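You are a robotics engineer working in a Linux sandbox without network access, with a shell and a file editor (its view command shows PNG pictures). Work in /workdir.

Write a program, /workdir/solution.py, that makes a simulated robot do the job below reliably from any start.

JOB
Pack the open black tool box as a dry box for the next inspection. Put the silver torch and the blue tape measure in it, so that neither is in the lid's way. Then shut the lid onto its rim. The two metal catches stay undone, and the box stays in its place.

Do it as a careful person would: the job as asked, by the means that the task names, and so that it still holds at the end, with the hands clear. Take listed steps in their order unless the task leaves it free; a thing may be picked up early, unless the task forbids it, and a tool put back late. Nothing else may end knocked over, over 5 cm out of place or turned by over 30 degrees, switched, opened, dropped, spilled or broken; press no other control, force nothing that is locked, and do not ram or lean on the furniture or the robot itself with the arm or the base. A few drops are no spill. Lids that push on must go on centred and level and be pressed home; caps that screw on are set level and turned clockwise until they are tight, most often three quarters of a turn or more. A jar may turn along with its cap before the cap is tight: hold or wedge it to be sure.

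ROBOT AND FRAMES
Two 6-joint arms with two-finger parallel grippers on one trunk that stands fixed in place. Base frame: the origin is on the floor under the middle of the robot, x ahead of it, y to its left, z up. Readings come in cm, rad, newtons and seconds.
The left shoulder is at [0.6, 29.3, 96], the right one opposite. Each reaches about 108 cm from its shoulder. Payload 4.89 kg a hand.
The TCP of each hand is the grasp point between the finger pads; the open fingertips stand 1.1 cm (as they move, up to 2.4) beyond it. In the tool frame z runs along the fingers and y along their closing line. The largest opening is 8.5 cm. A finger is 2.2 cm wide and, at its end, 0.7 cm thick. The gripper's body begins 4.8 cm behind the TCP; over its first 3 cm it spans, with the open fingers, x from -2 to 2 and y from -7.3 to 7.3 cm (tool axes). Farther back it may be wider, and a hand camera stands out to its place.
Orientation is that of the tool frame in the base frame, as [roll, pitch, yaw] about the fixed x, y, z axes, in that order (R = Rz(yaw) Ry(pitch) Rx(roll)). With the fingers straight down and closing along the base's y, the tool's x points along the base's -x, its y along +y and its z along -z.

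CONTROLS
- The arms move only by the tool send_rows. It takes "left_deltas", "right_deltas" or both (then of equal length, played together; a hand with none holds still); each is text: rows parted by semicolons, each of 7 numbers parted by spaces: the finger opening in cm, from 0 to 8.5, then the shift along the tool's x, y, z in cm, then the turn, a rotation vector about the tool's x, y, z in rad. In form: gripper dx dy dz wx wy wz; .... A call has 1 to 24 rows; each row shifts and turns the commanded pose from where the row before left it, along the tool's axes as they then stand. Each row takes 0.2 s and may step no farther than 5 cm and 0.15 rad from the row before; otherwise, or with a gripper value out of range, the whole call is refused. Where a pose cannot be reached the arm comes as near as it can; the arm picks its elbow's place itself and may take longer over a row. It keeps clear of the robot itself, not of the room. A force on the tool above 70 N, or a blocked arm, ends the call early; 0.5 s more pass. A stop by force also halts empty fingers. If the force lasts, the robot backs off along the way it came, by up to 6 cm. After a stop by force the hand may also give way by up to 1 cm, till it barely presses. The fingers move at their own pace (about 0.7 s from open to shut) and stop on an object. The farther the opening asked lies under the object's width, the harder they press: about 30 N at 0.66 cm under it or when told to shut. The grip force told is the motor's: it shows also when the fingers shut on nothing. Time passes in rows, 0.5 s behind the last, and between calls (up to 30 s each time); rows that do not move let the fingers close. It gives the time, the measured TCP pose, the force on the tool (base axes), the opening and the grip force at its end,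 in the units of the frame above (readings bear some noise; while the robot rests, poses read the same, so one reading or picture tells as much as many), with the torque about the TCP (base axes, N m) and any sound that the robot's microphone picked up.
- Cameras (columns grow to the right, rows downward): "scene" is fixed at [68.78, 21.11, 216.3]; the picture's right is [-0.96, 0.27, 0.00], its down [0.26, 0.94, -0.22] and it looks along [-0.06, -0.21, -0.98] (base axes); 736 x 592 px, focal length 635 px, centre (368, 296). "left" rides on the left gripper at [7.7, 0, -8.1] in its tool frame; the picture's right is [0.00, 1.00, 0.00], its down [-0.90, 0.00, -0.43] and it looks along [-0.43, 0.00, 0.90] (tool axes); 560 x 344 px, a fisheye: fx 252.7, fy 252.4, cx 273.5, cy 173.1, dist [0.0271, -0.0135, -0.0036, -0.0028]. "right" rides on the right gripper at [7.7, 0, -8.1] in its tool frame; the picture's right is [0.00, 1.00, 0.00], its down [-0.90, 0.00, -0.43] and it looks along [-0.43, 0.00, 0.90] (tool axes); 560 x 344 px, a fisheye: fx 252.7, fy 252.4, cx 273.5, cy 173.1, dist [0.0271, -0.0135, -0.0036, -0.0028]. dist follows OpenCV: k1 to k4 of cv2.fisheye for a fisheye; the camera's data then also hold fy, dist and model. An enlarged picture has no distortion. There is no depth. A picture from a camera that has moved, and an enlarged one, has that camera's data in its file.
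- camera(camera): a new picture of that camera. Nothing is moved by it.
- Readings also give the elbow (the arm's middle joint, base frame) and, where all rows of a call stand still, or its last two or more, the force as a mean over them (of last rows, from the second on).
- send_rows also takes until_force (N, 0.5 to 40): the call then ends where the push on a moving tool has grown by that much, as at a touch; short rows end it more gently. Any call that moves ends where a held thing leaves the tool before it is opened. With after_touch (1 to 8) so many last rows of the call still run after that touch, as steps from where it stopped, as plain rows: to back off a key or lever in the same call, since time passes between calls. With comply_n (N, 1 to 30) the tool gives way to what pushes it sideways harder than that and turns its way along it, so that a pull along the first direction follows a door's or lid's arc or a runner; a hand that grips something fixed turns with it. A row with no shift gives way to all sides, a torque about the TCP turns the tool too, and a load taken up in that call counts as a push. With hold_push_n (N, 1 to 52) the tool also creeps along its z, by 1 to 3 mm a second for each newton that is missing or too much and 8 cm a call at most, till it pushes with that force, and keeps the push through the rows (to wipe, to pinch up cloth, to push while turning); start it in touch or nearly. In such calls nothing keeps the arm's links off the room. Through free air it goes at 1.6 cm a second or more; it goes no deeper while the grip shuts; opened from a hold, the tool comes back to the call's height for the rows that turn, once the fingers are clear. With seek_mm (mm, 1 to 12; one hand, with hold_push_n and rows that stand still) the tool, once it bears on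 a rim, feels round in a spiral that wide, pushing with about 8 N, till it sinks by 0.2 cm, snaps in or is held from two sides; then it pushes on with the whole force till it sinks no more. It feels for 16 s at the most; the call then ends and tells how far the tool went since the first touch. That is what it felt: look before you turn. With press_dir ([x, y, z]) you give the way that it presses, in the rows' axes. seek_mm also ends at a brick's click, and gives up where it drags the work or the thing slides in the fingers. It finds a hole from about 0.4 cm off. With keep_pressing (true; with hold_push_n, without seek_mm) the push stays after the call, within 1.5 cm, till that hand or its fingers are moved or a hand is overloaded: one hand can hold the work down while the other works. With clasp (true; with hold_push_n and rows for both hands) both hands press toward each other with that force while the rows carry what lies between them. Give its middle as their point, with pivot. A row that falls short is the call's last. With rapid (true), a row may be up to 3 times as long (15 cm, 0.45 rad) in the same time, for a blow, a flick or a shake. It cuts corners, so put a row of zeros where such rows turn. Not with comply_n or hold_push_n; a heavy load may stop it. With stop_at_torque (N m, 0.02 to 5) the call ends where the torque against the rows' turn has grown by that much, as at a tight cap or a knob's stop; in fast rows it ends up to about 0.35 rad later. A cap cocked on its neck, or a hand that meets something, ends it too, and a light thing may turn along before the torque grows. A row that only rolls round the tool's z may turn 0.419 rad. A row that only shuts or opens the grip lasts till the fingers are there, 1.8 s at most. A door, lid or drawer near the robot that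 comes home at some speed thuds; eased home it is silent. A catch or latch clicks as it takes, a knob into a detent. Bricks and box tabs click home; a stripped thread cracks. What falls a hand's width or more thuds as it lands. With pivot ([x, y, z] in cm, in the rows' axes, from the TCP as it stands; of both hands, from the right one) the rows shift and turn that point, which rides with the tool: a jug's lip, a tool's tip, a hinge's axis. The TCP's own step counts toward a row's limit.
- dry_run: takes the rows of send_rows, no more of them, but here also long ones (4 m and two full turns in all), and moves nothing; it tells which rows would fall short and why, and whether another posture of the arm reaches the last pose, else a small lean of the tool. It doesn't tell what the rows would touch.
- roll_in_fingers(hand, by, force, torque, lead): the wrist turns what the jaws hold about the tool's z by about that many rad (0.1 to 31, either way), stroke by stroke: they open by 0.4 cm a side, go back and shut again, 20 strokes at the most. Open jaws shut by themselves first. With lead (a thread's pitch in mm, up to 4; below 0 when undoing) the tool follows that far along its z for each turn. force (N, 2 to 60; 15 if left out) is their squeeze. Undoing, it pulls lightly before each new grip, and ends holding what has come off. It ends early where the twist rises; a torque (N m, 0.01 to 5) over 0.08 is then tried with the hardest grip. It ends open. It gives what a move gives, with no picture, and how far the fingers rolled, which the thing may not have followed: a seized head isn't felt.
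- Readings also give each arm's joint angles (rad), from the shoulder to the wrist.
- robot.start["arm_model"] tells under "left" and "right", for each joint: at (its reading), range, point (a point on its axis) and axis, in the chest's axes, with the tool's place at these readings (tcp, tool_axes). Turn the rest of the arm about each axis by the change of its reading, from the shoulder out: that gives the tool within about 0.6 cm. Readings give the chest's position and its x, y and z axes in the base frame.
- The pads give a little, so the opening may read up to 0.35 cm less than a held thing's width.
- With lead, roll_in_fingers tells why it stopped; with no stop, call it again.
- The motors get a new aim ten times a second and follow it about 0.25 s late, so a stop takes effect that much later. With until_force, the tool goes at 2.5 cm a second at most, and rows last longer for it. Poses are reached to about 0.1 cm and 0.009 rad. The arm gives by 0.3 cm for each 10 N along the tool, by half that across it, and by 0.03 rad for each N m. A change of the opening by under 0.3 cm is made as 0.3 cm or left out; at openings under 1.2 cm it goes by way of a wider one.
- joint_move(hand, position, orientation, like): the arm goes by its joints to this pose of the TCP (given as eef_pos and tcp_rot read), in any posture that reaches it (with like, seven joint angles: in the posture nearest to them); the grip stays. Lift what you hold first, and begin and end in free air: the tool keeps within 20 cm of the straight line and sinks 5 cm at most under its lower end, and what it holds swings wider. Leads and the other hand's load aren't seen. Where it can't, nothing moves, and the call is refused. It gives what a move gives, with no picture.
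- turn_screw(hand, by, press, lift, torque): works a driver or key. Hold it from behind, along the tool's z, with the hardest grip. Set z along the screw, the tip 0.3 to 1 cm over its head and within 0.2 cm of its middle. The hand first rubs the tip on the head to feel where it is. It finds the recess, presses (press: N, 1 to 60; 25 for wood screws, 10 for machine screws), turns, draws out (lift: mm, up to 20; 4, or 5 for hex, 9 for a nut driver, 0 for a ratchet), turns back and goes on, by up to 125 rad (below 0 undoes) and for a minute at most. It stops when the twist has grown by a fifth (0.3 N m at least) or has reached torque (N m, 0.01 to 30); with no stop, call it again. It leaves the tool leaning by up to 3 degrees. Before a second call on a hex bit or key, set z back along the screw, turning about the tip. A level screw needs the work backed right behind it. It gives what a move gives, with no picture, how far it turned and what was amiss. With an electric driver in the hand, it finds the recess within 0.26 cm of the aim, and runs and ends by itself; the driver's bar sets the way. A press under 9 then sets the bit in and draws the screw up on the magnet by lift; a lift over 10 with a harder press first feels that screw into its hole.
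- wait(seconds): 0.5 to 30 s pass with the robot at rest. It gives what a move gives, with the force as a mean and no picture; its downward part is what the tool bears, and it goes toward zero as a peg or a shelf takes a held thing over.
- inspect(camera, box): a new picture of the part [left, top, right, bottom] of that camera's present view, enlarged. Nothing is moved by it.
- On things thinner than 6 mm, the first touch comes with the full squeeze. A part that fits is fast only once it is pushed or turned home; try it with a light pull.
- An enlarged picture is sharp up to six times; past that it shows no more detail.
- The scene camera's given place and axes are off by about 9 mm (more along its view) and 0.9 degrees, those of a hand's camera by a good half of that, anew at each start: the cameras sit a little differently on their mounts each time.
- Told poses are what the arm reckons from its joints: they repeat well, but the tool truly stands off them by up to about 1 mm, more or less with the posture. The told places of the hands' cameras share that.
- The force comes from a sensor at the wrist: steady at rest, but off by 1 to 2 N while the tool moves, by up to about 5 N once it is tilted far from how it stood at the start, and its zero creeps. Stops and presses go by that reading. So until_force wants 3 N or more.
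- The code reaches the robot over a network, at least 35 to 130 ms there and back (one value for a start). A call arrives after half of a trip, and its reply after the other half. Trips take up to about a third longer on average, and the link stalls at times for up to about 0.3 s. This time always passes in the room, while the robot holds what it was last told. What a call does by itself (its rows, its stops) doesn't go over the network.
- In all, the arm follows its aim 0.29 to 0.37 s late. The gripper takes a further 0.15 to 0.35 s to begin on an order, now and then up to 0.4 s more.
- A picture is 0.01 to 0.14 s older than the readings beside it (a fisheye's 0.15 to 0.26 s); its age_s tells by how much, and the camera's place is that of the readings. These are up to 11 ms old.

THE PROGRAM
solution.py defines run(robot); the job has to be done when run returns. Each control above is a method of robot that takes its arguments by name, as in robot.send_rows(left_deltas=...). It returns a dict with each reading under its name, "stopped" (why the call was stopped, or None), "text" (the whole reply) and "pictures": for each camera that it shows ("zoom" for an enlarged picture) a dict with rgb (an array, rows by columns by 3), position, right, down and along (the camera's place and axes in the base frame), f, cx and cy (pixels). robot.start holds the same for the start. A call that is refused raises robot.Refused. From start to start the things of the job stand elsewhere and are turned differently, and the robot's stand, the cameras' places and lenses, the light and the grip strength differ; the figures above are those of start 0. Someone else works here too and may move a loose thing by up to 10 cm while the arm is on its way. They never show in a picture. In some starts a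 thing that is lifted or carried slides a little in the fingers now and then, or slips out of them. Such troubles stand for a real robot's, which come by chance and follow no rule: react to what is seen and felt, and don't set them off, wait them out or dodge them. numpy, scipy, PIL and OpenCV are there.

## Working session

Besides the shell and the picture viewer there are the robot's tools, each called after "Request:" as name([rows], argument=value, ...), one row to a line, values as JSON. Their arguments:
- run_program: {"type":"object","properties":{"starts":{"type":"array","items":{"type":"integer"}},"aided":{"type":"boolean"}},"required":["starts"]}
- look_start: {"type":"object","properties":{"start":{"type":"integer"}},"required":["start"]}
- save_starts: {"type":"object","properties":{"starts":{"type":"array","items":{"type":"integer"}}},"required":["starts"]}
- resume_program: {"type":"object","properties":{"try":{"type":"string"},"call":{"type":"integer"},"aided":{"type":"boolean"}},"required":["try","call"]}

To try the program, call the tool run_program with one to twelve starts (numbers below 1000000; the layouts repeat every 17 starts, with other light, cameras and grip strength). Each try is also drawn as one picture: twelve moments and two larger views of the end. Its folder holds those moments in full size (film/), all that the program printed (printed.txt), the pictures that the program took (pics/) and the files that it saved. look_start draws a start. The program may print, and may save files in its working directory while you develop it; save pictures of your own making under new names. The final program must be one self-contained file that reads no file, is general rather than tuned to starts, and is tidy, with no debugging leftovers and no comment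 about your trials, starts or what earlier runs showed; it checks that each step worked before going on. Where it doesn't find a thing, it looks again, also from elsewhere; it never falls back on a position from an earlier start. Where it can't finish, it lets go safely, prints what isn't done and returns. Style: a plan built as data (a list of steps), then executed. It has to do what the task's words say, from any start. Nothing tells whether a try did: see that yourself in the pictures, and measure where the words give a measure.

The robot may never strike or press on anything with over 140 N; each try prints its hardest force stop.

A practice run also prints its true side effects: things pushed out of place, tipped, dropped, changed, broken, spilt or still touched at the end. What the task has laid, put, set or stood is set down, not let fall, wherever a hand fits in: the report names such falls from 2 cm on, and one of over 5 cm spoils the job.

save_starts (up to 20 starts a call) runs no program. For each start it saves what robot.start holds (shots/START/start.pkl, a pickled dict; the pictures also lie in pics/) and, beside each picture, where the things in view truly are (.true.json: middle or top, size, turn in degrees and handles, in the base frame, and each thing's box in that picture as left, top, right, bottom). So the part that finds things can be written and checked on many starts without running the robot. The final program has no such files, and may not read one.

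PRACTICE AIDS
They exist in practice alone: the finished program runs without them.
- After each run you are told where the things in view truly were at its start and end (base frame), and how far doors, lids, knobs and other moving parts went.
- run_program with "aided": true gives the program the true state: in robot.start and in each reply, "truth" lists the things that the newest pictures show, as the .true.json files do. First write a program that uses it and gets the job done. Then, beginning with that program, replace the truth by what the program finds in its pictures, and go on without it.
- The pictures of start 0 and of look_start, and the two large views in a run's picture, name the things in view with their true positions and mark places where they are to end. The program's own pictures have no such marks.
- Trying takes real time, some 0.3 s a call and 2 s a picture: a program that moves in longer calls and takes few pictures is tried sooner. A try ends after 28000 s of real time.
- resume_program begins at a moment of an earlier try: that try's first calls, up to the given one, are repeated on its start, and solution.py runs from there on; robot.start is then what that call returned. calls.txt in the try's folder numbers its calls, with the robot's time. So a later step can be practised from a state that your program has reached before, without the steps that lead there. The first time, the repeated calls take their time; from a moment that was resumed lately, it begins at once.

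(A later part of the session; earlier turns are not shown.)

```bash
cd /workdir; cat src/30_arm.py src/40_room.py
```

```text
# ---------------------------------------------------------------- the robot's body

FINGER_BALLS = 26
HAND_BALLS = 52
HAND_HULL = np.array([[0, 0, -1, 5.0], [0, 0, -7, 7.5], [8, 0, -10, 2.5], [0, 0, -15, 4.5]])
CAMERA_IN_TOOL = frame([7.7, 0, -8.1], axes_from(np.array([-0.43, 0, 0.9]), np.array([0.0, 1, 0])))


def fingertip(opening):
    """How far the fingertips stand beyond the TCP."""
    return np.sqrt(5.7 ** 2 - (np.asarray(opening) / 2 - 0.6) ** 2) - 3.3


def hand_balls(opening):
    """Balls (x, y, z, radius) that fill the gripper, in the tool frame: fingers first, then the rest."""
    half, tip = np.asarray(opening, float) / 2, fingertip(opening)
    finger = [(x, half + 0.35, tip - 0.35, 0.35) for x in (-0.8, 0, 0.8)]
    finger += [(x, half + 0.65, tip - back, 0.65) for x in (-0.5, 0.5) for back in (1.3, 2.3, 3.3)]
    finger += [(x, half + y, tip - back, 1.0) for x in (-0.7, 0.7) for y, back in ((1.0, 4.5), (2.3, 5.1))]
    knee_y, knee_z = np.interp(half, [0, 2.5, 4.25], [5.6, 6.4, 6.3]), -6.5 - 0.6 * half
    links = [(0, (half + 2.4) * (1 - k) + knee_y * k, (tip - 5.1) * (1 - k) + knee_z * k, 0.95) for k in (0.35, 0.7, 1)]
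    links += [(x, 0.6 * (half + 0.7) + 0.52, 0.6 * (tip - 4.4) - 3.2, 0.9) for x in (-1.1, 1.1)]
    links += [(0, 1.0, -6.8, 2.0), (0, 2.4, -8.8, 2.1), (0, 4.8, -8.5, 1.2), (-4.2, 0.8, -9.8, 1.7), (-4.2, 0.8, -11.5, 1.7)]
    trunk = [(8.1, 0, -10.3, 2.3), (5.3, 0, -12, 1.3)] + [(0, 0, z, 4.1) for z in (-12.3, -15, -18, -21)]
    balls = [(x, s * y, z, r) for part in (finger, links) for s in (-1, 1) for x, y, z, r in part] + trunk
    return np.stack([np.stack(np.broadcast_arrays(half, *ball)[1:], -1) for ball in balls], -2)


class Arm:
    """Closed-form kinematics of one arm in its starting posture (elbow up); the right arm mirrors the left."""

    def __init__(self, side, start):
        model = start["arm_model"][side]
        point, axis = np.array(model["point"]), np.array(model["axis"])
        across = np.eye(3) - np.outer(axis[1], axis[1])
        self.side = side
        self.mirror = np.array([1.0, 1.0 if side == "left" else -1.0, 1.0])
        self.base = (point[0] + start["chest position"]) * self.mirror
        self.upper = np.linalg.norm(across @ (point[3] - point[1]))
        self.fore = np.linalg.norm(across @ (point[4] - point[3]))
        self.offset = abs((point[5] - point[0]) @ axis[1])
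        link = (point[6] - point[5]) @ axis[5]
        self.link = abs(link)
        self.hand = np.linalg.norm(model["tcp"] - point[5] - link * axis[5])
        self.limits = np.delete(model["range"], 2, 0) + [0.1, -0.1]
        self.limits[2, 0] = 0.3               # the elbow never quite straight
        self.limits[4] = 0.3, 2.52            # the wrist neither singular nor folded onto itself

    def forward(self, joints):
        """The tool's poses and the balls that fill the arm's links."""
        q = np.moveaxis(np.asarray(joints, float)[..., None], -2, 0)
        out = np.concatenate([np.cos(q[0]), -np.sin(q[0]), 0 * q[0]], -1)
        side = np.cross(UP, out)

        def pitched(angle):
            return out * np.sin(angle) + UP * np.cos(angle)

        elbow = self.base + self.upper * pitched(q[1])
        wrist = elbow + self.fore * pitched(q[1] + q[2])
        link = pitched(q[1] + q[2] - q[3] + np.pi / 2)
        bend = wrist - self.offset * side
        centre = bend + self.link * link
        z = pitched(q[1] + q[2] - q[3] + np.pi) * np.sin(q[4]) - side * np.cos(q[4])
        x = np.cross(z, link) * np.sin(q[5]) - link * np.cos(q[5])
        balls = [(self.base + k * (elbow - self.base) - 13.8 * side, 6.3) for k in (0.4, 0.6, 0.8, 1)]
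        balls += [(elbow - k * side, 6.3) for k in (0, 7)]
        balls += [(elbow + k * (wrist - elbow) - 0.7 * side, 4.4) for k in np.linspace(0.2, 0.9, 8)]
        balls += [(wrist - k * side, 4.8) for k in (-1.5, 2, 6)]
        balls += [(bend + k * link, 4.6) for k in (-2, 1.5, 5.5)]
        balls += [(centre + k * z, 4.6) for k in (-2, 1)]
        balls = np.stack([np.concatenate([at * self.mirror, 0 * q[0] + r], -1) for at, r in balls], -2)
        return frame((centre + self.hand * z) * self.mirror, axes_from(z * self.mirror, x * self.mirror)), balls

    def self_gap(self, poses, links):
        """How far hand and wrist keep from the rest of this arm, beyond the berth that the robot insists on."""
        def gap(a, b):
            a, b = a[..., None, :], b[..., None, :, :]
            return (np.linalg.norm(a[..., :3] - b[..., :3], axis=-1) - a[..., 3] - b[..., 3]).min((-1, -2))

        hand, shoulder = carried(poses, HAND_HULL), np.array([[*self.base * self.mirror, 8.5]])
        distal = np.concatenate([links[..., 15::2, :], hand], -2)
        return np.minimum(np.minimum(gap(distal, links[..., :6, :]), gap(distal, shoulder)) - 3.3, gap(hand, links[..., 6:12, :]) - 2)

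    def inverse(self, poses):
        """Joint angles for tool poses; NaN where they are out of reach."""
        z, x = poses[..., :3, 2] * self.mirror, poses[..., :3, 0] * self.mirror
        centre = poses[..., :3, 3] * self.mirror - self.hand * z - self.base
        with np.errstate(invalid="ignore"):
            radius = np.hypot(centre[..., 0], centre[..., 1])
            q0 = -np.arctan2(centre[..., 1], centre[..., 0]) - np.arcsin(self.offset / radius)
            out = np.stack([np.cos(q0), -np.sin(q0), 0 * q0], -1)
            side = np.cross(UP, out)
            q4 = np.arccos(-dot(z, side))
            link = unit(np.cross(z, side))
            wrist = centre - self.link * link
            far, high = dot(wrist, out), wrist[..., 2]
            q2 = np.arccos((far ** 2 + high ** 2 - self.upper ** 2 - self.fore ** 2) / (2 * self.upper * self.fore))
        q1 = np.arctan2(far, high) - np.arctan2(self.fore * np.sin(q2), self.upper + self.fore * np.cos(q2))
        q3 = q1 + q2 + np.pi / 2 - np.arctan2(dot(link, out), link[..., 2])
        q3 = (q3 + np.pi / 2) % (2 * np.pi) - np.pi / 2
        q5 = np.arctan2(dot(x, np.cross(z, link)), -dot(x, link))
        return np.stack([q0, q1, q2, q3, q4, q5], -1)

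    def slack(self, joints):
        """How far the joints are from their limits; negative where a posture is not allowed."""
        return np.nan_to_num(np.minimum(joints - self.limits[:, 0], self.limits[:, 1] - joints).min(-1), nan=-1)


# ---------------------------------------------------------------- free space and routes

CRUISE = 13.5     # above the bench: clear of the box's rim and of the things lying about


def squeeze(gap, least, ample):
    """Cost of a gap: none when ample, 1 when least, infinite below that."""
    return np.where(gap < least, np.inf, np.clip((ample - gap) / (ample - least), 0, 1) ** 2)


class Room:
    """What is known of the surroundings."""

    def __init__(self):
        self.box = None
        self.lid = LID_OPEN
        self.things = {}
        self.arms = {}
        self.clutter = None
        self.bumps = []     # tool poses on the way to which a hand met something unseen

    @property
    def bench(self):
        return self.box[2, 3]

    def after(self, name, rest):
        """The room as it will be once a thing has been brought to this rest."""
        room = copy.copy(self)
        room.things = {**self.things, name: Sighting(self.things[name].form, rest)}
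        return room

    def in_box(self, point):
        return bool((np.abs(local(self.box, point)[:2]) < [BOX_X, BOX_Y]).all())

    def box_distance(self, points, lid=None):
        lid = lid_pose(self.box, self.lid if lid is None else lid)
        return np.minimum(body_distance(local(self.box, points)), lid_distance(placed(np.linalg.inv(lid), points)))

    def gap(self, balls, side, ignore=None, lid=None):
        """Clearance of each ball from the box, the lid, the job's things and the rest of the robot."""
        points = balls[..., :3]
        gap = np.minimum(self.box_distance(points, lid), np.hypot(points[..., 0], points[..., 1]) - 8)
        gap = np.minimum(gap, block_distance(points, [-15, -60, 0], [22, 60, 84]))
        others = [seen.balls() for name, seen in self.things.items() if name != ignore]
        others += [arm + [0, 0, 0, 4] for name, arm in self.arms.items() if name != side]
        others = np.vstack(others)
        nearest = (cdist(points.reshape(-1, 3), others[:, :3]) - others[:, 3]).min(1)
        return np.minimum(gap, nearest.reshape(gap.shape)) - balls[..., 3]

    def height(self, balls):
        """Clearance of each ball over the bench, which begins well ahead of the shoulders."""
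        return np.where(balls[..., 0] > 30, balls[..., 2] - balls[..., 3] - self.bench, 99.0)

    def crowding(self, balls):
        """How deep the balls come into the space that other things on the bench may fill."""
        if self.clutter is None:
            return np.zeros(balls.shape[:-1])
        return np.maximum(1.0 + balls[..., 3] - self.clutter.distance(balls[..., :3]), 0)

    def strain(self, arm, ways, opening, load=None, ignore=None, lid=None, touching=False):
        """Cost of each way (ways x poses x 4 x 4) for the arm; infinite where it collides or cannot reach."""
        joints = arm.inverse(ways)
        cost = 0.5 * squeeze(arm.slack(joints).min(-1), 0, 0.25)
        cost[np.abs(np.diff(np.nan_to_num(joints), axis=-2)).max((-1, -2), initial=0) > 1] = np.inf
        fit = np.isfinite(cost)
        links = arm.forward(joints[fit])[1]
        link_gap = np.minimum(self.gap(links, arm.side, ignore, lid), self.height(links) - 3).min((-1, -2))
        cost[fit] += squeeze(link_gap, 0.6, 4)
        links, fit = links[np.isfinite(cost[fit])], np.isfinite(cost)
        hand = carried(ways[fit], hand_balls(opening)[..., FINGER_BALLS * touching:, :])
        cost[fit] += (squeeze(self.gap(hand, arm.side, ignore, lid).min((-1, -2)), 0.4, 2.5)
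                      + squeeze(self.height(hand[..., FINGER_BALLS - HAND_BALLS:, :]).min((-1, -2)), 0.8, 2.5)
                      + 0.5 * squeeze(arm.self_gap(ways[fit], links).min(-1), 0, 3)
                      + 0.6 * (self.crowding(hand).max((-1, -2)) + self.crowding(links).max((-1, -2))))
        if load is not None:
            load = np.broadcast_to(load, (len(ways),) + load.shape[-2:])[fit, None]
            cost[fit] += squeeze(self.gap(carried(ways[fit], load), arm.side, ignore).min((-1, -2)), -0.4, 2.5)
        return cost

    def shunned(self, poses):
        """Extra cost of tool poses that are much like one that ended in a bump."""
        cost = np.zeros(len(poses))
        for bump in self.bumps:
            alike = np.minimum(poses[:, :3, 2] @ bump[:3, 2], np.abs(poses[:, :3, 1] @ bump[:3, 1]))
            cost += 2 * ramp(alike, 0.85, 1) * (np.linalg.norm(poses[:, :3, 3] - bump[:3, 3], axis=1) < 4)
        return cost

    def fall_risk(self, points):
        """Extra cost of carrying a thing high, or beyond the bench."""
        risk = np.maximum(points[..., 2] - self.bench - CRUISE - 8, 0) / 15
        return risk if self.clutter is None else risk + np.clip(1 - self.clutter.inland(points) / 6, 0, 2)


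class RoadMap:
    """Free routes of one arm between two postures; links between postures are checked only when they are wanted."""

    SWAY = np.array([70.0, 70, 50, 30, 25, 8])     # about how far each joint moves the arm, in cm a radian

    def __init__(self, room, arm, start, goal, opening, load=None):
        self.room, self.arm, self.load, self.ends = room, arm, load, np.stack([start, goal])
        self.tool = hand_balls(opening) if load is None else np.vstack([hand_balls(opening), load])
        self.end_gaps = self.assess(self.ends)[0]

    def assess(self, joints):
        """The least clearance at each posture, and the toll for passing through it."""
        poses, links = self.arm.forward(joints)
        balls = np.concatenate([links, carried(poses, self.tool)], -2)
        gap = np.minimum(self.room.gap(balls, self.arm.side), self.room.height(balls) - CRUISE + 2.5).min(-1)
        gap = np.minimum(gap, self.arm.self_gap(poses, links) + 1.5)
        toll = 1 + 0.6 * np.clip(4.5 - gap, 0, 3)
        return gap, toll if self.load is None else toll + self.room.fall_risk(poses[..., :3, 3])

    def postures(self, a, b):
        return np.linspace(a, b, int(np.linalg.norm((b - a) * self.SWAY) / 1.2) + 2)

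    def search(self, nodes, neighbours, berth):
        """The stops on the cheapest free way from the first node to the second, or None."""
        length, tolls = cdist(nodes * self.SWAY, nodes * self.SWAY), self.assess(nodes)[1]
        near = length <= np.sort(length, 1)[:, min(neighbours, len(nodes) - 1), None]
        near[:2, :2] = True
        cost, checked = np.where(near | near.T, length * np.minimum(tolls[:, None], tolls) + 3, 0), set()
        links = csr_matrix(cost)
        for _ in range(400):
            total, before = dijkstra(links, indices=0, return_predecessors=True)
            if not np.isfinite(total[1]):
                break
            stops = [1]
            while stops[0] != 0:
                stops.insert(0, before[stops[0]])
            fresh = set(zip(stops, stops[1:])) - checked
            if not fresh:
                return nodes[stops]
            for a, b in fresh:
                joints = self.postures(nodes[a], nodes[b])
                gap, toll = self.assess(joints)
                needed = (self.end_gaps - 0.2 + 0.08 * cdist(joints * self.SWAY, self.ends * self.SWAY)).min(-1)
                free = (gap > np.minimum(needed, berth)).all()
                links[a, b] = links[b, a] = length[a, b] * toll.mean() + 3 if free else np.inf
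                checked.update({(a, b), (b, a)})
        return None

    def route(self, trail):
        """Postures along a free way, or None. The arm's trail is part of the map, so that it finds its way back."""
        (start, goal), random = self.ends, np.random.default_rng(0)
        for count, spread, berth in ((400, 0.3, 2.0), (1500, 0.5, 2.0), (2500, 0.6, 1.0)):
            jitter = random.normal(0, spread, (count, 6)) * random.uniform(0.1, 1, (count, 1)) * [1, 1, 1, 0.7, 0.7, 1]
            jitter[:, 3] += jitter[:, 1] + jitter[:, 2]
            nodes = start + random.uniform(-0.3, 1.3, (count, 1)).clip(0, 1) * (goal - start) + jitter
            nodes = np.vstack([nodes[self.arm.slack(nodes) > 0], *trail[-60:]])
            stops = self.search(np.vstack([self.ends, nodes[self.assess(nodes)[0] > berth + 0.3]]), 14, berth)
            if stops is not None:
                stops = self.search(np.vstack([self.ends, stops[1:-1], (stops[1:] + stops[:-1]) / 2]), 99, berth)
                return np.vstack([self.postures(a, b) for a, b in zip(stops, stops[1:])])
        return None
```

```bash
cd /workdir; cat src/50_grasp.py src/55_lid.py
```

```text
# ---------------------------------------------------------------- planning the moves

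STANDOFF = 9.0
WAY_POSES = 4
DETOUR = 1.5     # cost of setting a thing down on the way to the box


def ways_out(poses, top):
    """Three ways from each pose up to a height: back then up, straight back, and straight up."""
    back = -poses[:, :3, 2]
    part = np.arange(1, WAY_POSES + 1)[:, None] / WAY_POSES
    ways = []
    for first, second in ((back, 0 * back + UP), (back, back), (0 * back + UP, 0 * back + UP)):
        near = STANDOFF * first[:, None]
        rest = np.maximum(top - poses[:, 2, 3] - near[:, 0, 2], 0.1) / np.maximum(second[:, 2], 0.2)
        offsets = np.concatenate([0 * near, part * near, near + part * (rest[:, None] * second)[:, None]], 1)
        ways.append(shifted(poses[:, None], offsets))
    return np.stack(ways, 1)


def grips(hold, opening):
    """Tool poses in the thing's frame, with the thing's pose in the tool frame and a cost for each."""
    found, tip = [], fingertip(hold.width)
    corners = np.vstack([grid([-1.1, 1.1], [-w / 2 - 0.7, w / 2 + 0.7], [fingertip(w)]) for w in (hold.width, opening)])
    for pitch, roll, flip in grid(either_way(*hold.pitches), either_way(*hold.rolls), [0, np.pi]):
        square = turn([0, 1, 0], pitch) @ np.diag([-1.0, 1, -1]) @ turn(UP, flip)
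        axes = turn([1, 0, 0], roll) @ square
        lowest = hold.frame[2, 3] + (corners @ axes.T)[:, 2].min()
        back = max(tip - 1.7, (0.3 - lowest) / -axes[2, 2])
        sight = unit(axes @ (CAMERA_IN_TOOL[:3, 3] - [0, 0, STANDOFF]))
        if tip - back < 0.25 or sight[2] < 0.5:
            continue
        tool, gripped = (hold.frame @ frame(-back * way[:, 2], way) for way in (axes, axes if hold.round else square))
        cost = hold.dislike + 0.35 * pitch ** 2 + (1.5 if hold.round else 8) * roll ** 2 + 0.8 * max(1.2 - tip + back, 0) ** 2
        found.append((tool, np.linalg.inv(gripped), cost))
    return [np.array(column) for column in zip(*found)]


@dataclass
class Reach:
    """A way for one hand between a contact pose (first) and free air (last)."""

    side: str
    way: np.ndarray
    opening: float
    hold: Hold
    held: np.ndarray      # the thing's pose in the tool frame
    cost: float

    @property
    def rest(self):
        """The thing's pose while the hand is at the contact pose."""
        return self.way[0] @ self.held


@dataclass
class Move:
    """A pick-up and a set-down of a thing."""

    name: str
    pick: Reach
    drop: Reach
    cost: float


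def rests_in_box(room, arm, form):
    """Poses of a thing on the box's floor, with a cost each: it had best keep off the walls and leave half the box free."""
    spots = grid(np.linspace(-15, 15, 11), [-4.5, -2, 0, 2, 4.5], np.radians(np.arange(0, 360, 15)))
    rests = standing(spots[:, 0], spots[:, 1], WALL, spots[:, 2])
    balls = carried(rests, form.balls)
    spare = ([BOX_X - WALL, BOX_Y - WALL] - np.abs(balls[..., :2]) - balls[..., 3:]).min((-1, -2))
    half = np.tanh(0.15 * spots[:, 0])
    cost = 0.6 * squeeze(spare, 1.5, 4.5) + 0.25 * (1 - np.abs(half)) - 0.1 * half * room.box[1, 0] * arm.mirror[1]
    return room.box @ rests[np.isfinite(cost)], cost[np.isfinite(cost)]


def rests_on_bench(room, arms, name, form):
    """Poses of a thing on the bare bench, each with the cost of taking it on from there into the box."""
    spots = grid(np.arange(44, 86, 3.5), np.arange(-52, 53, 4.0), np.radians(np.arange(0, 360, 30)))
    rests = standing(spots[:, 0], spots[:, 1], room.bench, spots[:, 2])
    balls = carried(rests, form.balls)
    spare = np.minimum(room.gap(balls, None, name), room.clutter.bare_round(balls[..., :3]) - balls[..., 3]).min(-1)
    rests, spare = rests[spare > 1.5], spare[spare > 1.5]
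    hold, onward = form.holds[0], np.full(len(rests), np.inf)
    opening = hold.opening(2.6)
    for tool, held, wish in zip(*grips(replace(hold, pitches=(15, 45), rolls=()), opening)):
        ways = ways_out(rests @ tool, room.bench + CRUISE + 7)[:, 0, ::4]
        for arm in arms.values():
            drop = plan_set_down(room, arm, name, form, hold, held, *rests_in_box(room, arm, form))
            if drop is not None:
                onward = np.minimum(onward, wish + drop.cost + room.strain(arm, ways, opening, ignore=name))
    cost = onward + 0.6 * squeeze(spare, 1.5, 6)
    return rests[cost < 4], cost[cost < 4]


def plan_set_down(room, arm, name, form, hold, held, rests, wish, joints=None):
    """The best way to set a held thing down at one of these rests, coming from a posture; None if there is none."""
    ways = ways_out(rests @ np.linalg.inv(held), room.bench + CRUISE + 7)
    load, opening = carried(held, form.balls), hold.opening(1.8)
    wish = wish + room.shunned(ways[:, 0, 0])
    if joints is not None:
        wish = wish + np.nan_to_num(np.abs(arm.inverse(ways[:, 0, 0]) - joints)) @ [0.4, 0.1, 0.1, 0.1, 0.1, 0.05]
    at_rest = room.strain(arm, ways[:, 0, :1], opening, load, name) + wish
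    best = np.argsort(at_rest)[:min(np.isfinite(at_rest).sum(), 80)]
    ways, wish = ways[best].reshape(-1, *ways.shape[2:]), np.repeat(wish[best], ways.shape[1])
    cost = room.strain(arm, ways, opening, load, name) + wish
    if not np.isfinite(cost).any():
        return None
    return Reach(arm.side, ways[cost.argmin()], opening, hold, held, cost.min())


def pick_ups(room, arms, name):
    """All the ways to take hold of a thing, the best first."""
    seen, options = room.things[name], []
    for hold, (spare, penalty) in itertools.product(seen.form.holds, ((2.6, 0), (1.4, 0.6))):
        opening = hold.opening(spare)
        tools, helds, wishes = grips(hold, opening)
        all_ways = ways_out(seen.pose @ tools, room.bench + CRUISE + 7)
        for arm in arms.values():
            cost = np.stack([room.strain(arm, ways, opening, carried(helds, seen.form.balls), name)
                             for ways in np.swapaxes(all_ways, 0, 1)], 1) + [0, 0.03, 0.06]
            cost[np.abs((seen.pose @ tools)[:, 2, 1]) > 0.05, 2] = np.inf     # rolled jaws cannot come straight down
            total = cost.min(1) + wishes + penalty + room.shunned(seen.pose @ tools)
            options += [Reach(arm.side, all_ways[i, cost[i].argmin()], opening, hold, helds[i], total[i])
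                        for i in np.flatnonzero(np.isfinite(total))]
    return sorted(options, key=lambda reach: reach.cost)


def plan_move(room, arms, name):
    """The best move for a thing, or None.

    It goes into the box, unless the lid bars the arm that can take it: then it goes to where the other arm can.
    """
    form, options, best = room.things[name].form, pick_ups(room, arms, name), None
    for detour in (0, DETOUR):
        rests, tried = {}, set()
        for pick in options:
            if best is not None and pick.cost + detour + 0.5 > best.cost:
                break
            arm, grip = arms[pick.side], (pick.side, pick.held.tobytes())
            if grip in tried:
                continue
            tried.add(grip)
            if not rests:
                rests = (dict.fromkeys(SIDES, rests_on_bench(room, arms, name, form)) if detour else
                         {side: rests_in_box(room, arms[side], form) for side in SIDES})
            drop = plan_set_down(room, arm, name, form, pick.hold, pick.held, *rests[pick.side], arm.inverse(pick.way[0]))
            if drop is not None and (best is None or pick.cost + drop.cost + detour < best.cost):
                best = Move(name, pick, drop, pick.cost + drop.cost + detour)
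    return best


def plan_packing(room, arms, waiting):
    """The best first move, such that it also leaves a way for the thing that comes after it; or None."""
    best, best_cost = None, np.inf
    for name in waiting:
        move = plan_move(room, arms, name)
        if move is None:
            continue
        later = [plan_move(room.after(name, move.drop.rest), arms, other) for other in waiting if other != name]
        cost = move.cost + sum(99 if then is None else then.cost for then in later)
        if cost < best_cost - 0.3:
            best, best_cost = move, cost
        if best_cost < 2:
            break
    return best


# ---------------------------------------------------------------- planning how to shut the lid


@dataclass
class Stretch:
    """Part of a way to shut the lid: tool poses, with the finger opening and the lid's angle at each."""

    kind: str
    poses: np.ndarray
    openings: np.ndarray
    angles: np.ndarray


def straight(kind, a, b, opening, angle):
    poses = between(a, b, 1.5)
    return Stretch(kind, poses, np.full(len(poses), float(opening)), np.full(len(poses), float(angle)))


def handle_way(box, lean, flip, first, last, along):
    """Pinch the carry handle and follow its arc; `first` and `last` are the hand's pitch about the bar."""
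    angles = np.linspace(LID_OPEN, 0, 36)
    pitch = np.linspace(first, last, len(angles))
    axes = turn([1, 0, 0], pitch) @ turn([0, 1, 0], lean) @ np.diag([-1.0, 1, -1]) @ turn(UP, flip)
    opening = BAR_WIDTH + 2.0
    corners = grid([-1.1, 1.1], [-opening / 2 - 0.7, opening / 2 + 0.7], [0])
    room_under = BAR[2] - LID_DEPTH - 0.4 + (corners @ np.swapaxes(axes, -1, -2))[..., 2].min(-1)
    cover = min(1.4, (room_under / -axes[:, 2, 2]).min())
    if cover < 0.8:
        return None
    poses = lid_pose(box, angles) @ frame(BAR + [along, 0, 0] + (cover - fingertip(BAR_WIDTH)) * axes[..., 2], axes)
    outside = shifted(poses[-1], -6 * poses[-1, :3, 2])
    return [straight("reach", shifted(poses[0], -7 * poses[0, :3, 2]), poses[0], opening, LID_OPEN),
            Stretch("pinch", poses[[0, 0]], np.array([opening, 0]), angles[[0, 0]]),
            Stretch("swing", poses[:-3], 0 * angles[:-3], angles[:-3]),
            Stretch("land", poses[-4:], 0 * angles[-4:], angles[-4:]),
            Stretch("release", poses[[-1, -1]], np.array([0, opening]), angles[[-1, -1]]),
            straight("leave", poses[-1], outside, opening, 0)]


def tab_way(box, lean, flip, first, last):
    """Hook the lid's tab with one finger, pull it past its balance, and let it ride down on the other.

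    The pitch is the fingers' angle to the lid's plane, positive from the lid's inner side.
    """
    def hooked(pitch, opening, play):
        """Where the lower fingertip is while the upper one lies behind the tab."""
        z, y = np.array([np.cos(pitch), np.sin(pitch)]), np.array([-np.sin(pitch), np.cos(pitch)])
        return [TAB_FRONT, TAB_TOP] + z * (LID_FRONT - 0.3 - TAB_FRONT) / z[0] + (play - opening) * y

    def bearing(pitch, tip):
        """Where the lower fingertip is while the lid rests on its pad."""
        return tip, min(TAB_UNDER + (tip - TAB_FRONT) * np.tan(pitch), max(tip - LID_FRONT - WALL, 0) * np.tan(pitch))

    def stretch(kind, keys, count):
        keys = np.array(keys)
        part = np.linspace(0, len(keys) - 1, count * (len(keys) - 1) + 1)
        angle, pitch, opening, y, z = (np.interp(part, np.arange(len(keys)), column) for column in keys.T)
        square = turn([1, 0, 0], pitch) @ axes_from(np.array([0.0, 1, 0]), np.array([-1.0, 0, 0]))
        axes = square @ turn([0, 1, 0], lean)
        tip = np.stack([0 * y, y, z], -1) - 1.1 * abs(np.sin(lean)) * square[..., 2]
        tcp = tip + opening[:, None] / 2 * square[..., 1] - fingertip(opening)[:, None] * axes[..., 2]
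        return Stretch(kind, lid_pose(box, angle) @ frame(tcp, axes @ turn(UP, flip)), opening, angle)

    degree, narrow, wide = np.pi / 180, 2.7, 7.5
    under_rim, under_tab = LID_FRONT + 0.8, LID_FRONT - 0.35
    entered = (LID_OPEN, first, 4.0, *hooked(first, 4.0, 1.0))
    behind = (LID_OPEN, first, narrow, *hooked(first, narrow, 0))
    tipping = (70 * degree, 28 * degree, narrow, *hooked(28 * degree, narrow, 0))
    caught = (55 * degree, 22 * degree, narrow, *bearing(22 * degree, under_rim))
    opened = (47 * degree, 18 * degree, wide, *bearing(18 * degree, under_rim))
    low = (13 * degree, last, wide, *bearing(last, under_rim))
    by_tab = (8 * degree, last, wide, *bearing(last, under_tab))
    shut = (0, last, wide, *bearing(last, under_tab))
    free = np.subtract(shut, (0, 0, 0, 0, 0.7))
    hook, land = stretch("hook", [entered, behind], 3), stretch("land", [by_tab, shut, free], 3)
    outside = shifted(land.poses[-1], -4 * land.poses[-1, :3, 2])
    return [straight("reach", shifted(hook.poses[0], -7 * hook.poses[0, :3, 2]), hook.poses[0], 4.0, LID_OPEN),
            hook, stretch("swing", [behind, tipping, caught, opened, low, by_tab], 10), land,
            straight("leave", land.poses[-1], outside, wide, 0),
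            straight("leave", outside, shifted(outside, 8 * UP - 2 * outside[:3, 2]), wide, 0)]


def lid_options():
    """The ways to shut the lid, each as a function, its arguments and how much it is disliked."""
    options = []
    for flip in (0, np.pi):
        for lean, first, last, along in grid(either_way(20, 40, 55), either_way(15, 30), either_way(15, 30), [-2.5, 2.5]):
            dislike = 0.3 * lean ** 2 + 0.3 * (first ** 2 + last ** 2) + 0.5 * abs(first - last)
            options.append((handle_way, (lean, flip, first, last, along), dislike))
        for lean, first, last in grid(either_way(15, 30, 42), np.radians([35, 45, 55, 62]), np.radians([-12, -22, -32])):
            dislike = 0.3 + 1.2 * lean ** 2 + 1.5 * (first - 0.8) ** 2 + (last + 0.38) ** 2
            options.append((tab_way, (lean, flip, first, last), dislike))
    return sorted(options, key=lambda option: option[2])


def plan_lid(room, arms):
    """The best hand and way to shut the lid, as the side and a list of stretches; None if there is none."""
    best, best_cost = None, np.inf
    for make, arguments, dislike in lid_options():
        if dislike >= best_cost:
            break
        way = make(room.box, *arguments)
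        if way is None:
            continue
        poses, openings, angles = (np.concatenate([getattr(part, key) for part in way])
                                   for key in ("poses", "openings", "angles"))
        dislike += room.shunned(way[0].poses[-1:])[0]
        for arm in arms.values():
            cost = dislike + room.strain(arm, poses[None], openings, lid=angles, touching=True)[0]
            if cost < best_cost:
                best, best_cost = (arm.side, way), cost
    return best
```

```bash
cd /workdir; cat src/60_view.py src/65_findbox.py src/67_findthings.py src/68_clutter.py
```

```text
# ---------------------------------------------------------------- pictures


class View:
    """A picture, its camera's geometry, and maps of what its pixels look like."""

    def __init__(self, picture, mount, robot_balls):
        self.told = frame(picture["position"], axes_from(picture["along"], np.array(picture["right"])))
        self.mount = mount
        self.focal = np.array([picture["f"], picture.get("fy", picture["f"])])
        self.centre = np.array([picture["cx"], picture["cy"]]) - 0.5
        self.dist = picture["dist"] if picture.get("model") == "fisheye" else None
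        self.rgb = np.asarray(picture["rgb"])
        self.clear = self.unhidden(robot_balls)
        self.maps = self.classify()

    @property
    def pose(self):
        return self.told @ self.mount.pose

    def pixels(self, points, pose=None):
        seen = local(self.pose if pose is None else pose, points)
        if self.dist is None:
            return self.centre + self.focal * seen[..., :2] / np.maximum(seen[..., 2:], 1e-3)
        angle = np.minimum(np.arctan2(np.hypot(seen[..., 0], seen[..., 1]), seen[..., 2]), 1.4)
        radius = angle * np.polyval([*self.dist[::-1], 1], angle ** 2)
        return self.centre + self.focal * unit(seen[..., :2]) * radius[..., None]

    def on_level(self, pixels, height):
        """Where the rays of these pixels meet a level plane."""
        flat = (np.asarray(pixels, float) - self.centre) / self.focal
        rays = np.concatenate([flat, np.ones_like(flat[..., :1])], -1)
        if self.dist is not None:
            angles = np.linspace(0, 1.4, 200)
            angle = np.interp(np.linalg.norm(flat, axis=-1), angles * np.polyval([*self.dist[::-1], 1], angles ** 2), angles)
            rays = np.concatenate([unit(flat) * np.sin(angle)[..., None], np.cos(angle)[..., None]], -1)
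        rays, eye = rays @ self.pose[:3, :3].T, self.pose[:3, 3]
        return eye + rays * (height - eye[2]) / np.minimum(rays[..., 2:], -1e-3)

    def sample(self, image, pixels):
        """Values of a map at fractional pixels; zero outside the picture."""
        return ndimage.map_coordinates(image, [pixels[..., 1], pixels[..., 0]], order=1)

    def unhidden(self, balls):
        """1 where neither the robot nor the lens's rim hides the scene."""
        clear = np.ones(self.rgb.shape[:2], np.float32)
        if self.dist is not None:
            rows, columns = np.indices(clear.shape)
            clear[np.hypot(columns - self.centre[0], rows - self.centre[1]) > 1.05 * self.focal[0]] = 0
        seen = local(self.pose, balls[:, :3])
        far = np.linalg.norm(seen, axis=1)
        for (u, v), radius, distance, depth in zip(self.pixels(balls[:, :3]), balls[:, 3], far, seen[:, 2]):
            if depth > radius + 1:
                size = self.focal[0] * ((radius + 0.7) / distance + 0.012)
                cv2.circle(clear, (int(u), int(v)), int(size), 0, -1)
        return clear

    def classify(self):
        """Maps from 0 to 1, scaled by the bench's own colour so that the light drops out."""
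        smooth = cv2.GaussianBlur(self.rgb.astype(np.float32), (0, 0), 0.7)
        red, green, blue = np.moveaxis(np.log(smooth + 12), -1, 0)
        warmth, tint, light = red - blue, green - (red + blue) / 2, np.exp((red + green + blue) / 3) - 12
        wood = (self.clear > 0) & (warmth > 0.24) & (light > 70)
        wood_warmth, wood_light = 0.38, 150.0
        if wood.sum() > 2000:
            wood &= light >= np.percentile(light[wood], 60)
            wood_warmth, wood_light = np.median(warmth[wood]), np.median(light[wood])
        warmth, light = warmth / wood_warmth, light / wood_light
        grey = ramp(warmth, 0.8, 0.45)
        neutral = grey * ramp(warmth, -0.7, -0.35) * ramp(tint, 0.12, 0.07)
        return {"grey": grey, "red": smooth[..., 0], "light": light,
                "wood": (1 - grey) * ramp(light, 0.5, 0.75),
                "black": neutral * ramp(light, 0.8, 0.55),
                "silver": neutral * ramp(light, 0.35, 0.65),
                "blue": ramp(warmth, -0.55, -1.0) * ramp(tint, 0.02, -0.02)}

    def cover(self, parts):
        """1 on the pixels that these convex parts cover."""
        cover = np.zeros_like(self.clear)
        for part in parts:
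            pixels = self.pixels(np.vstack([part, outline(part, self.pose[:3, 3])]))
            cv2.fillConvexPoly(cover, cv2.convexHull(np.round(pixels).astype(np.int32)), 1)
        return cover

    def beside_box(self, room):
        """1 on the pixels that show neither the robot nor the box."""
        return self.clear * (1 - self.cover(box_parts(room.box, room.lid, 0.3) + box_fittings(room.box, room.lid)))

    def into_box(self, room):
        """1 on the pixels that show the box's inside."""
        mouth = placed(room.box, rounded_slab(BOX_X - WALL, BOX_Y - WALL, 1, BOX_Z))
        return self.clear * self.cover([mouth]) * (1 - self.cover(box_parts(room.box, room.lid)[1:]))


def across_sight(points, eye, towards):
    """Points projected from the eye onto a plane that faces it."""
    seen = (points - eye) @ axes_from(towards - eye, np.array([0.8, 0.6, 0.01]))
    return (seen[:, :2] / np.maximum(seen[:, 2:], 1e-3)).astype(np.float32)


def outline(part, eye, step=1.0):
    """Points all round the outline of a convex part, as the eye sees it."""
    corners = part[cv2.convexHull(across_sight(part, eye, part.mean(0)), returnPoints=False)[:, 0]]
    corners = np.vstack([corners, corners[:1]])
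    along = np.concatenate([[0], np.cumsum(np.linalg.norm(np.diff(corners, axis=0), axis=1))])
    return np.column_stack([np.interp(np.arange(0, along[-1], step), along, column) for column in corners.T])


class Mount:
    """How far a camera truly sits off its told place: a shift and a turn in its own axes."""

    def __init__(self, shift_spread, turn_spread):
        self.spread = np.array([*shift_spread, *[np.radians(turn_spread)] * 3])
        self.error = np.zeros(6)

    @property
    def pose(self):
        return frame(self.error[:3], Rotation.from_rotvec(self.error[3:]).as_matrix())


# ---------------------------------------------------------------- finding the box

BENCH_GUESS = 93.0     # a bench of working height; the outline fit measures it


def box_guesses(views, count=6):
    """Rough poses at which black fills the open box's shape, with silver where its catches would be."""
    shell = np.vstack([grid([-18.5, -6, 6, 18.5], [-9.3, 0, 8], [1.5, 11.5]),
                       placed(lid_pose(np.eye(4), LID_OPEN), grid([-18.5, -6, 6, 18.5], [-20.5, -11, -3], [0.5, 4.2]))])
    catches = grid([-CATCH_X, CATCH_X], [-13.5], [9])
    spots = grid(np.arange(45, 96, 2.0), np.arange(-40, 41, 2.0), np.radians(np.arange(0, 360, 8)))
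    poses = standing(spots[:, 0], spots[:, 1], BENCH_GUESS, spots[:, 2])
    score = np.zeros(len(poses))
    for view in views:
        blur = 0.9 * view.focal[0] / np.linalg.norm(view.pose[:3, 3] - [70, 0, 105])
        for colour, points, weight in (("black", shell, 1.0), ("silver", catches, 0.25)):
            evidence = cv2.GaussianBlur((view.maps[colour] - 0.6) * view.clear, (0, 0), blur)
            alive = score >= np.percentile(score, 80)
            score[alive] += weight * (view.sample(evidence, view.pixels(placed(poses[alive], points))).mean(-1) + 1)
    guesses = []
    for _ in range(count):
        best = np.argmax(score)
        guesses.append(poses[best])
        score[(np.linalg.norm(spots[:, :2] - spots[best, :2], axis=1) < 7) & (np.cos(spots[:, 2] - spots[best, 2]) > 0.93)] = -9
    return guesses


def match_outline(view, box, angle, reach):
    """Edges of the picture within `reach` cm of the box's outline.

    Gives outline points in the box's frame, the edge pixel and the outward normal for each,
    and the number of outline points that were in view.
    """
    eye, parts, found, in_view = view.pose[:3, 3], box_parts(box, angle), [], 0
    fittings = box_fittings(box, angle)
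    for part, other in zip(parts, parts[::-1]):
        points = outline(part, eye)
        pixels = view.pixels(points)
        normal = unit(np.roll(pixels, -1, 0) - np.roll(pixels, 1, 0)) @ [[0, -1], [1, 0]]
        normal *= np.sign(dot(normal, pixels - view.pixels(part.mean(0))).sum())
        span = np.maximum(reach * view.focal[0] / np.linalg.norm(points - eye, axis=1), 2.5)
        free = cv2.erode(view.clear * (1 - view.cover([other] + fittings)), np.ones((5, 5)), borderValue=0)
        keep = view.sample(free, pixels) > 0.99
        in_view += keep.sum()
        points, pixels, normal, span = points[keep], pixels[keep], normal[keep], span[keep]
        steps = np.arange(-np.ceil(span.max(initial=3)) - 1, np.ceil(span.max(initial=3)) + 1.1, 0.5)
        line = pixels[:, None] + steps[:, None] * normal[:, None]
        inner, outer = (view.sample(view.maps["red"], line + side * normal[:, None]) for side in (-0.8, 0.8))
        believable = (view.sample(view.maps["black"], line - 2.5 * normal[:, None]) * view.sample(view.clear, line)
                      * (1 - 0.8 * view.sample(view.maps["black"], line + 2.5 * normal[:, None])))
        rise = np.maximum(outer - inner, 0)
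        merit = rise * believable * np.exp(-0.5 * (steps / span[:, None]) ** 2) * (np.abs(steps) <= span[:, None])
        peak = merit.argmax(1)
        weight = np.maximum(rise - 0.5 * rise[np.arange(len(peak)), peak][:, None], 0) * (np.abs(steps - steps[peak, None]) < 1.6)
        offset = (weight * steps).sum(1) / (weight.sum(1) + 1e-9)
        found.append(np.hstack([local(box, points), pixels + offset[:, None] * normal, normal])[merit.max(1) > 7])
    found = np.vstack(found)
    return found[:, :3], found[:, 3:5], found[:, 5:], in_view


def fit_box(views, box, angle, reaches, mounts=()):
    """Fit the box's pose, and with it the given camera mounts, to its outline; also gives the share of it that fits."""
    state = np.concatenate([box[:3, 3], [yaw_of(box)]] + [mount.error for mount in mounts])
    prior = np.concatenate([state[:2], [BENCH_GUESS if mounts else state[2]], state[3:4], np.zeros(6 * len(mounts))])
    spread = np.concatenate([[20, 20, 1.5 if mounts else 0.01, 1]] + [mount.spread for mount in mounts])

    def misses(trial):
        for number, mount in enumerate(mounts):
            mount.error = trial[4 + 6 * number:10 + 6 * number]
        return np.concatenate([dot(view.pixels(placed(standing(*trial[:4]), points)) - pixels, normals)
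                               for view, (points, pixels, normals, _) in zip(views, matches)])

    for reach in reaches:
        matches = [match_outline(view, standing(*state[:4]), angle, reach) for view in views]
        for _ in range(3):
            miss = misses(state)
            slopes = np.column_stack([(misses(state + 1e-4 * step) - miss) / 1e-4 for step in np.eye(len(state))])
            weight = 0.15 / (1 + (miss / (0.4 + 1.5 * reach)) ** 2) ** 2
            normal = slopes.T @ (weight[:, None] * slopes) + np.diag(spread ** -2.0)
            state = state - np.linalg.solve(normal, slopes.T @ (weight * miss) + (state - prior) / spread ** 2)
    misses(state)
    return standing(*state[:4]), outline_support(views, standing(*state[:4]), angle)


def outline_support(views, box, angle):
    """The share of the box's outline that the views show where it should be."""
    matches = [match_outline(view, box, angle, 0.3) for view in views]
    fitting = sum(np.sum(np.abs(dot(view.pixels(placed(box, points)) - pixels, normals)) < 1.5)
                  for view, (points, pixels, normals, _) in zip(views, matches))
    return fitting / max(sum(match[3] for match in matches), 40)


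def find_box(views, mounts):
    """The open box's pose from scratch, and the share of its outline that fits."""
    results = []
    for guess in box_guesses(views):
        for mount in mounts:
            mount.error = np.zeros(6)
        box, support = fit_box(views, guess, LID_OPEN, (4, 3, 2, 1, 0.5), mounts)
        results.append((support, box, [mount.error for mount in mounts]))
    support, box, errors = max(results, key=lambda result: result[0])
    for mount, error in zip(mounts, errors):
        mount.error = error
    return box, support


def measure_lid(views, box):
    """The lid's angle, the box's pose and the share of the outline that fits, for the angle that fits best."""
    fits = [(angle, *fit_box(views, box, angle, (2, 1, 0.5, 0.3))) for angle in (*np.radians([0, 5, 10, 18]), LID_OPEN)]
    return max(fits, key=lambda fit: fit[2])


# ---------------------------------------------------------------- finding the torch and the tape measure

COLOUR_GAIN = {"silver": 1.0, "blue": 1.6}
IN_BOX_GAIN = 1.5     # nothing else in the box could be taken for one of the things


def stencils(form, pose, eye, level, cell):
    """What the thing covers on a level plane as seen from the eye: all of it, and its coloured parts."""
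    middle = int(11 / cell)
    whole, coloured = np.zeros((2, 2 * middle + 1, 2 * middle + 1), np.uint8)
    parts = [(placed(pose, corners), paint) for corners, paint in form.parts]
    for corners, paint in sorted(parts, key=lambda part: -np.linalg.norm(part[0].mean(0) - eye)):
        flat = eye[:2] + (corners[:, :2] - eye[:2]) * (level - eye[2]) / (corners[:, 2:] - eye[2])
        hull = cv2.convexHull(np.round(16 * ((flat - pose[:2, 3]) / cell + middle)).astype(np.int32))
        cv2.fillConvexPoly(whole, hull, 255, cv2.LINE_AA, 4)
        cv2.fillConvexPoly(coloured, hull, 255 * paint, cv2.LINE_AA, 4)
    return whole / np.float32(255), coloured / np.float32(255)


def contrast_kernel(inside, whole, cell):
    """Weights that reward a colour on `inside` and punish it in a band round the whole thing."""
    away = cell * cv2.distanceTransform((whole < 0.5).astype(np.uint8), cv2.DIST_L2, 3)
    band = (1 - whole) * ramp(away, 2.2, 1.0)
    return inside / max(inside.sum(), 5 / cell ** 2) - 1.3 * band / band.sum()


def match_form(views, form, centre, radius, yaws, cell, on_bench):
    """The best fit of a form that rests near a point, over views given with their maps of usable and coloured pixels."""
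    level = centre[2] + form.holds[0].frame[2, 3]
    steps = cell * np.arange(-int(radius / cell) - int(11 / cell), int(radius / cell) + int(11 / cell) + 1)
    plane = np.dstack([*np.meshgrid(centre[0] + steps, centre[1] + steps), np.full((len(steps),) * 2, level)])
    flats = []
    for view, usable, colour in views:
        eye, pixels = view.pose[:3, 3], view.pixels(plane)
        known, steep = view.sample(usable, pixels), unit(eye - centre)[2]
        if steep > 0.4 and known.mean() > 0.02:
            flats.append((eye, steep ** 2 * view.focal[0] / np.linalg.norm(eye - centre), known,
                          *(known * view.sample(image, pixels) for image in (colour, view.maps["grey"]))))
    if all(colour.sum() * cell ** 2 < 0.4 for *_, colour, _ in flats):
        return Sighting(form, standing(*centre, 0))
    total, seen = 0.0, 0.0
    for eye, weight, known, colour, grey in flats:
        scores, shares = [], []
        for yaw in yaws:
            whole, coloured = stencils(form, standing(*centre, yaw), eye, level, cell)
            score = cv2.matchTemplate(colour, contrast_kernel(coloured, whole, cell), cv2.TM_CCORR)
            if on_bench:
                shape = cv2.matchTemplate(grey, contrast_kernel(whole, whole, cell), cv2.TM_CCORR)
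                score = np.minimum(COLOUR_GAIN[form.colour] * score + shape, 6 * score) / 2
            else:
                score *= IN_BOX_GAIN * COLOUR_GAIN[form.colour]
            scores.append(score)
            shares.append(cv2.matchTemplate(known, whole / whole.sum(), cv2.TM_CCORR))
        total, seen = total + weight * np.array(scores), seen + weight * np.array(shares)
    score = total / np.maximum(seen, 0.7 * max(flat[1] for flat in flats))
    which, row, column = np.unravel_index(np.argmax(score), score.shape)
    offset = cell * (np.array([column, row, 0]) - np.array([1, 1, 0]) * int(radius / cell))
    return Sighting(form, standing(*(centre + offset), yaws[which]), float(score.max()))


def search_maps(room, view, colour, in_box):
    """A view with its maps of usable and of coloured pixels; in the glossy box, silver has to outshine the floor."""
    usable, coloured = view.into_box(room) if in_box else view.beside_box(room), view.maps[colour]
    if in_box and colour == "silver" and usable.any():
        light = view.maps["light"]
        coloured = coloured * ramp(light / max(np.percentile(light[usable > 0], 80), 0.1), 1.1, 1.5)
    return view, usable, coloured


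def find_thing(room, views, name, centres, radius, in_box=False):
    """The best sightings of a thing on the bench, or in the box, within a radius of any of these points; the best first."""
    views = [search_maps(room, view, FORMS[name][0].colour, in_box) for view in views]
    ground = room.bench + WALL * in_box
    rough = [match_form(views, form, np.array([*centre[:2], ground]), radius, np.radians(np.arange(0, 360, 15)), 0.5, not in_box)
             for centre in centres for form in FORMS[name]]
    found = []
    for seen in sorted(rough, key=lambda seen: -seen.score)[:4]:
        for reach, turns, cell in ((3, np.arange(0, 360, 12), 0.35), (1.2, grid([0, 180], np.arange(-8, 9, 2)).sum(1), 0.2)):
            seen = match_form(views, seen.form, seen.place, reach, yaw_of(seen.pose) + np.radians(turns), cell, not in_box)
        found.append(seen)
    return sorted(found, key=lambda seen: -seen.score)


def find_again(room, view, name, expected):
    """The best sighting round about an expected one; a match that agrees with it is favoured."""
    in_box, form = room.in_box(expected.place), expected.form
    same = match_form([search_maps(room, view, form.colour, in_box)], form, expected.place, 1.8,
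                      yaw_of(expected.pose) + either_way(2, 4, 6, 9, 12), 0.2, not in_box)
    other = find_thing(room, [view], name, [expected.place], 13, in_box)[0]
    return same if same.score > 0.85 * other.score else other


class Clutter:
    """The bench's near edge, its bare parts, and the space over it that no view could see past."""

    CELL = 1.5

    def __init__(self, room, views):
        self.corner = np.array([36, -84, room.bench + 1.2])
        self.points = self.corner + self.CELL * np.moveaxis(np.indices((52, 113, 9)), 0, -1)
        self.passed, self.blocked = np.zeros((2,) + self.points.shape[:-1])
        self.edge = self.near_edge(room, views)
        self.add(room, views)

    @staticmethod
    def near_edge(room, views):
        """The line x = a + b y across which the dull floor gives way to the bright bench."""
        lines, y = grid(np.arange(36, 70, 0.5), np.linspace(-0.2, 0.2, 21)), np.arange(-60, 61, 3.0)
        step = np.zeros(len(lines))
        for view in views:
            usable = view.beside_box(room)
            near, far = (view.pixels(np.dstack(np.broadcast_arrays(lines[:, :1] + lines[:, 1:] * y + x, y, room.bench)))
                         for x in (-1, 1))
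            rise = view.sample(view.maps["wood"], far) - view.sample(view.maps["wood"], near)
            step += (rise * view.sample(usable, near) * view.sample(usable, far)).sum(1)
        return lines[np.argmax(step)]

    def inland(self, points):
        """How far points lie beyond the bench's near edge."""
        return points[..., 0] - self.edge[0] - self.edge[1] * points[..., 1]

    def add(self, room, views):
        """Count for each cell the views that see wood behind it and those that do not."""
        spikes = 1.7 * np.vstack([np.eye(3), -np.eye(3)])
        things = [np.vstack([ball[:3] + ball[3] * spikes for ball in seen.balls()]) for seen in room.things.values()]
        for seen in room.things.values():
            self.passed += cdist(self.points.reshape(-1, 3), seen.balls()[:, :3]).min(1).reshape(self.passed.shape) < 4
        for view in views:
            pixels = view.pixels(self.points)
            known = view.sample(view.beside_box(room) * (1 - view.cover(things)), pixels)
            grey = view.sample(view.maps["grey"], pixels)
            self.passed += known * (grey < 0.2)
            self.blocked += known * grey * (unit(view.pose[:3, 3] - self.points)[..., 2] > 0.45)
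        heaps = ndimage.label((self.passed < 0.2 * self.blocked) & (self.blocked > 2.3) & (self.inland(self.points) > 2))[0]
        empty = ~np.isin(heaps, heaps[..., :4][heaps[..., :4] > 0])
        empty[-1] = False
        bare = (self.passed > 0.9 + 0.7 * self.blocked) & (self.inland(self.points) > 1.5)
        self.to_heap = self.CELL * (ndimage.distance_transform_edt(empty) - 0.5)
        self.to_cover = self.CELL * (ndimage.distance_transform_edt(bare[..., :1]) - 0.5)

    def read(self, field, points):
        """A field's values at the cells nearest to these points, and how far the points lie outside the cells."""
        cells = (points - self.corner) / self.CELL
        nearest = np.clip(cells, 0, np.subtract(field.shape, 1))
        return (ndimage.map_coordinates(field, np.moveaxis(nearest, -1, 0), order=1),
                self.CELL * np.linalg.norm(cells - nearest, axis=-1))

    def distance(self, points):
        within, outside = self.read(self.to_heap, points)
        return np.hypot(np.maximum(within, 0), outside)

    def bare_round(self, points):
        """How far the bench has been seen bare round the places under these points."""
        return self.read(self.to_cover, points)[0]
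```

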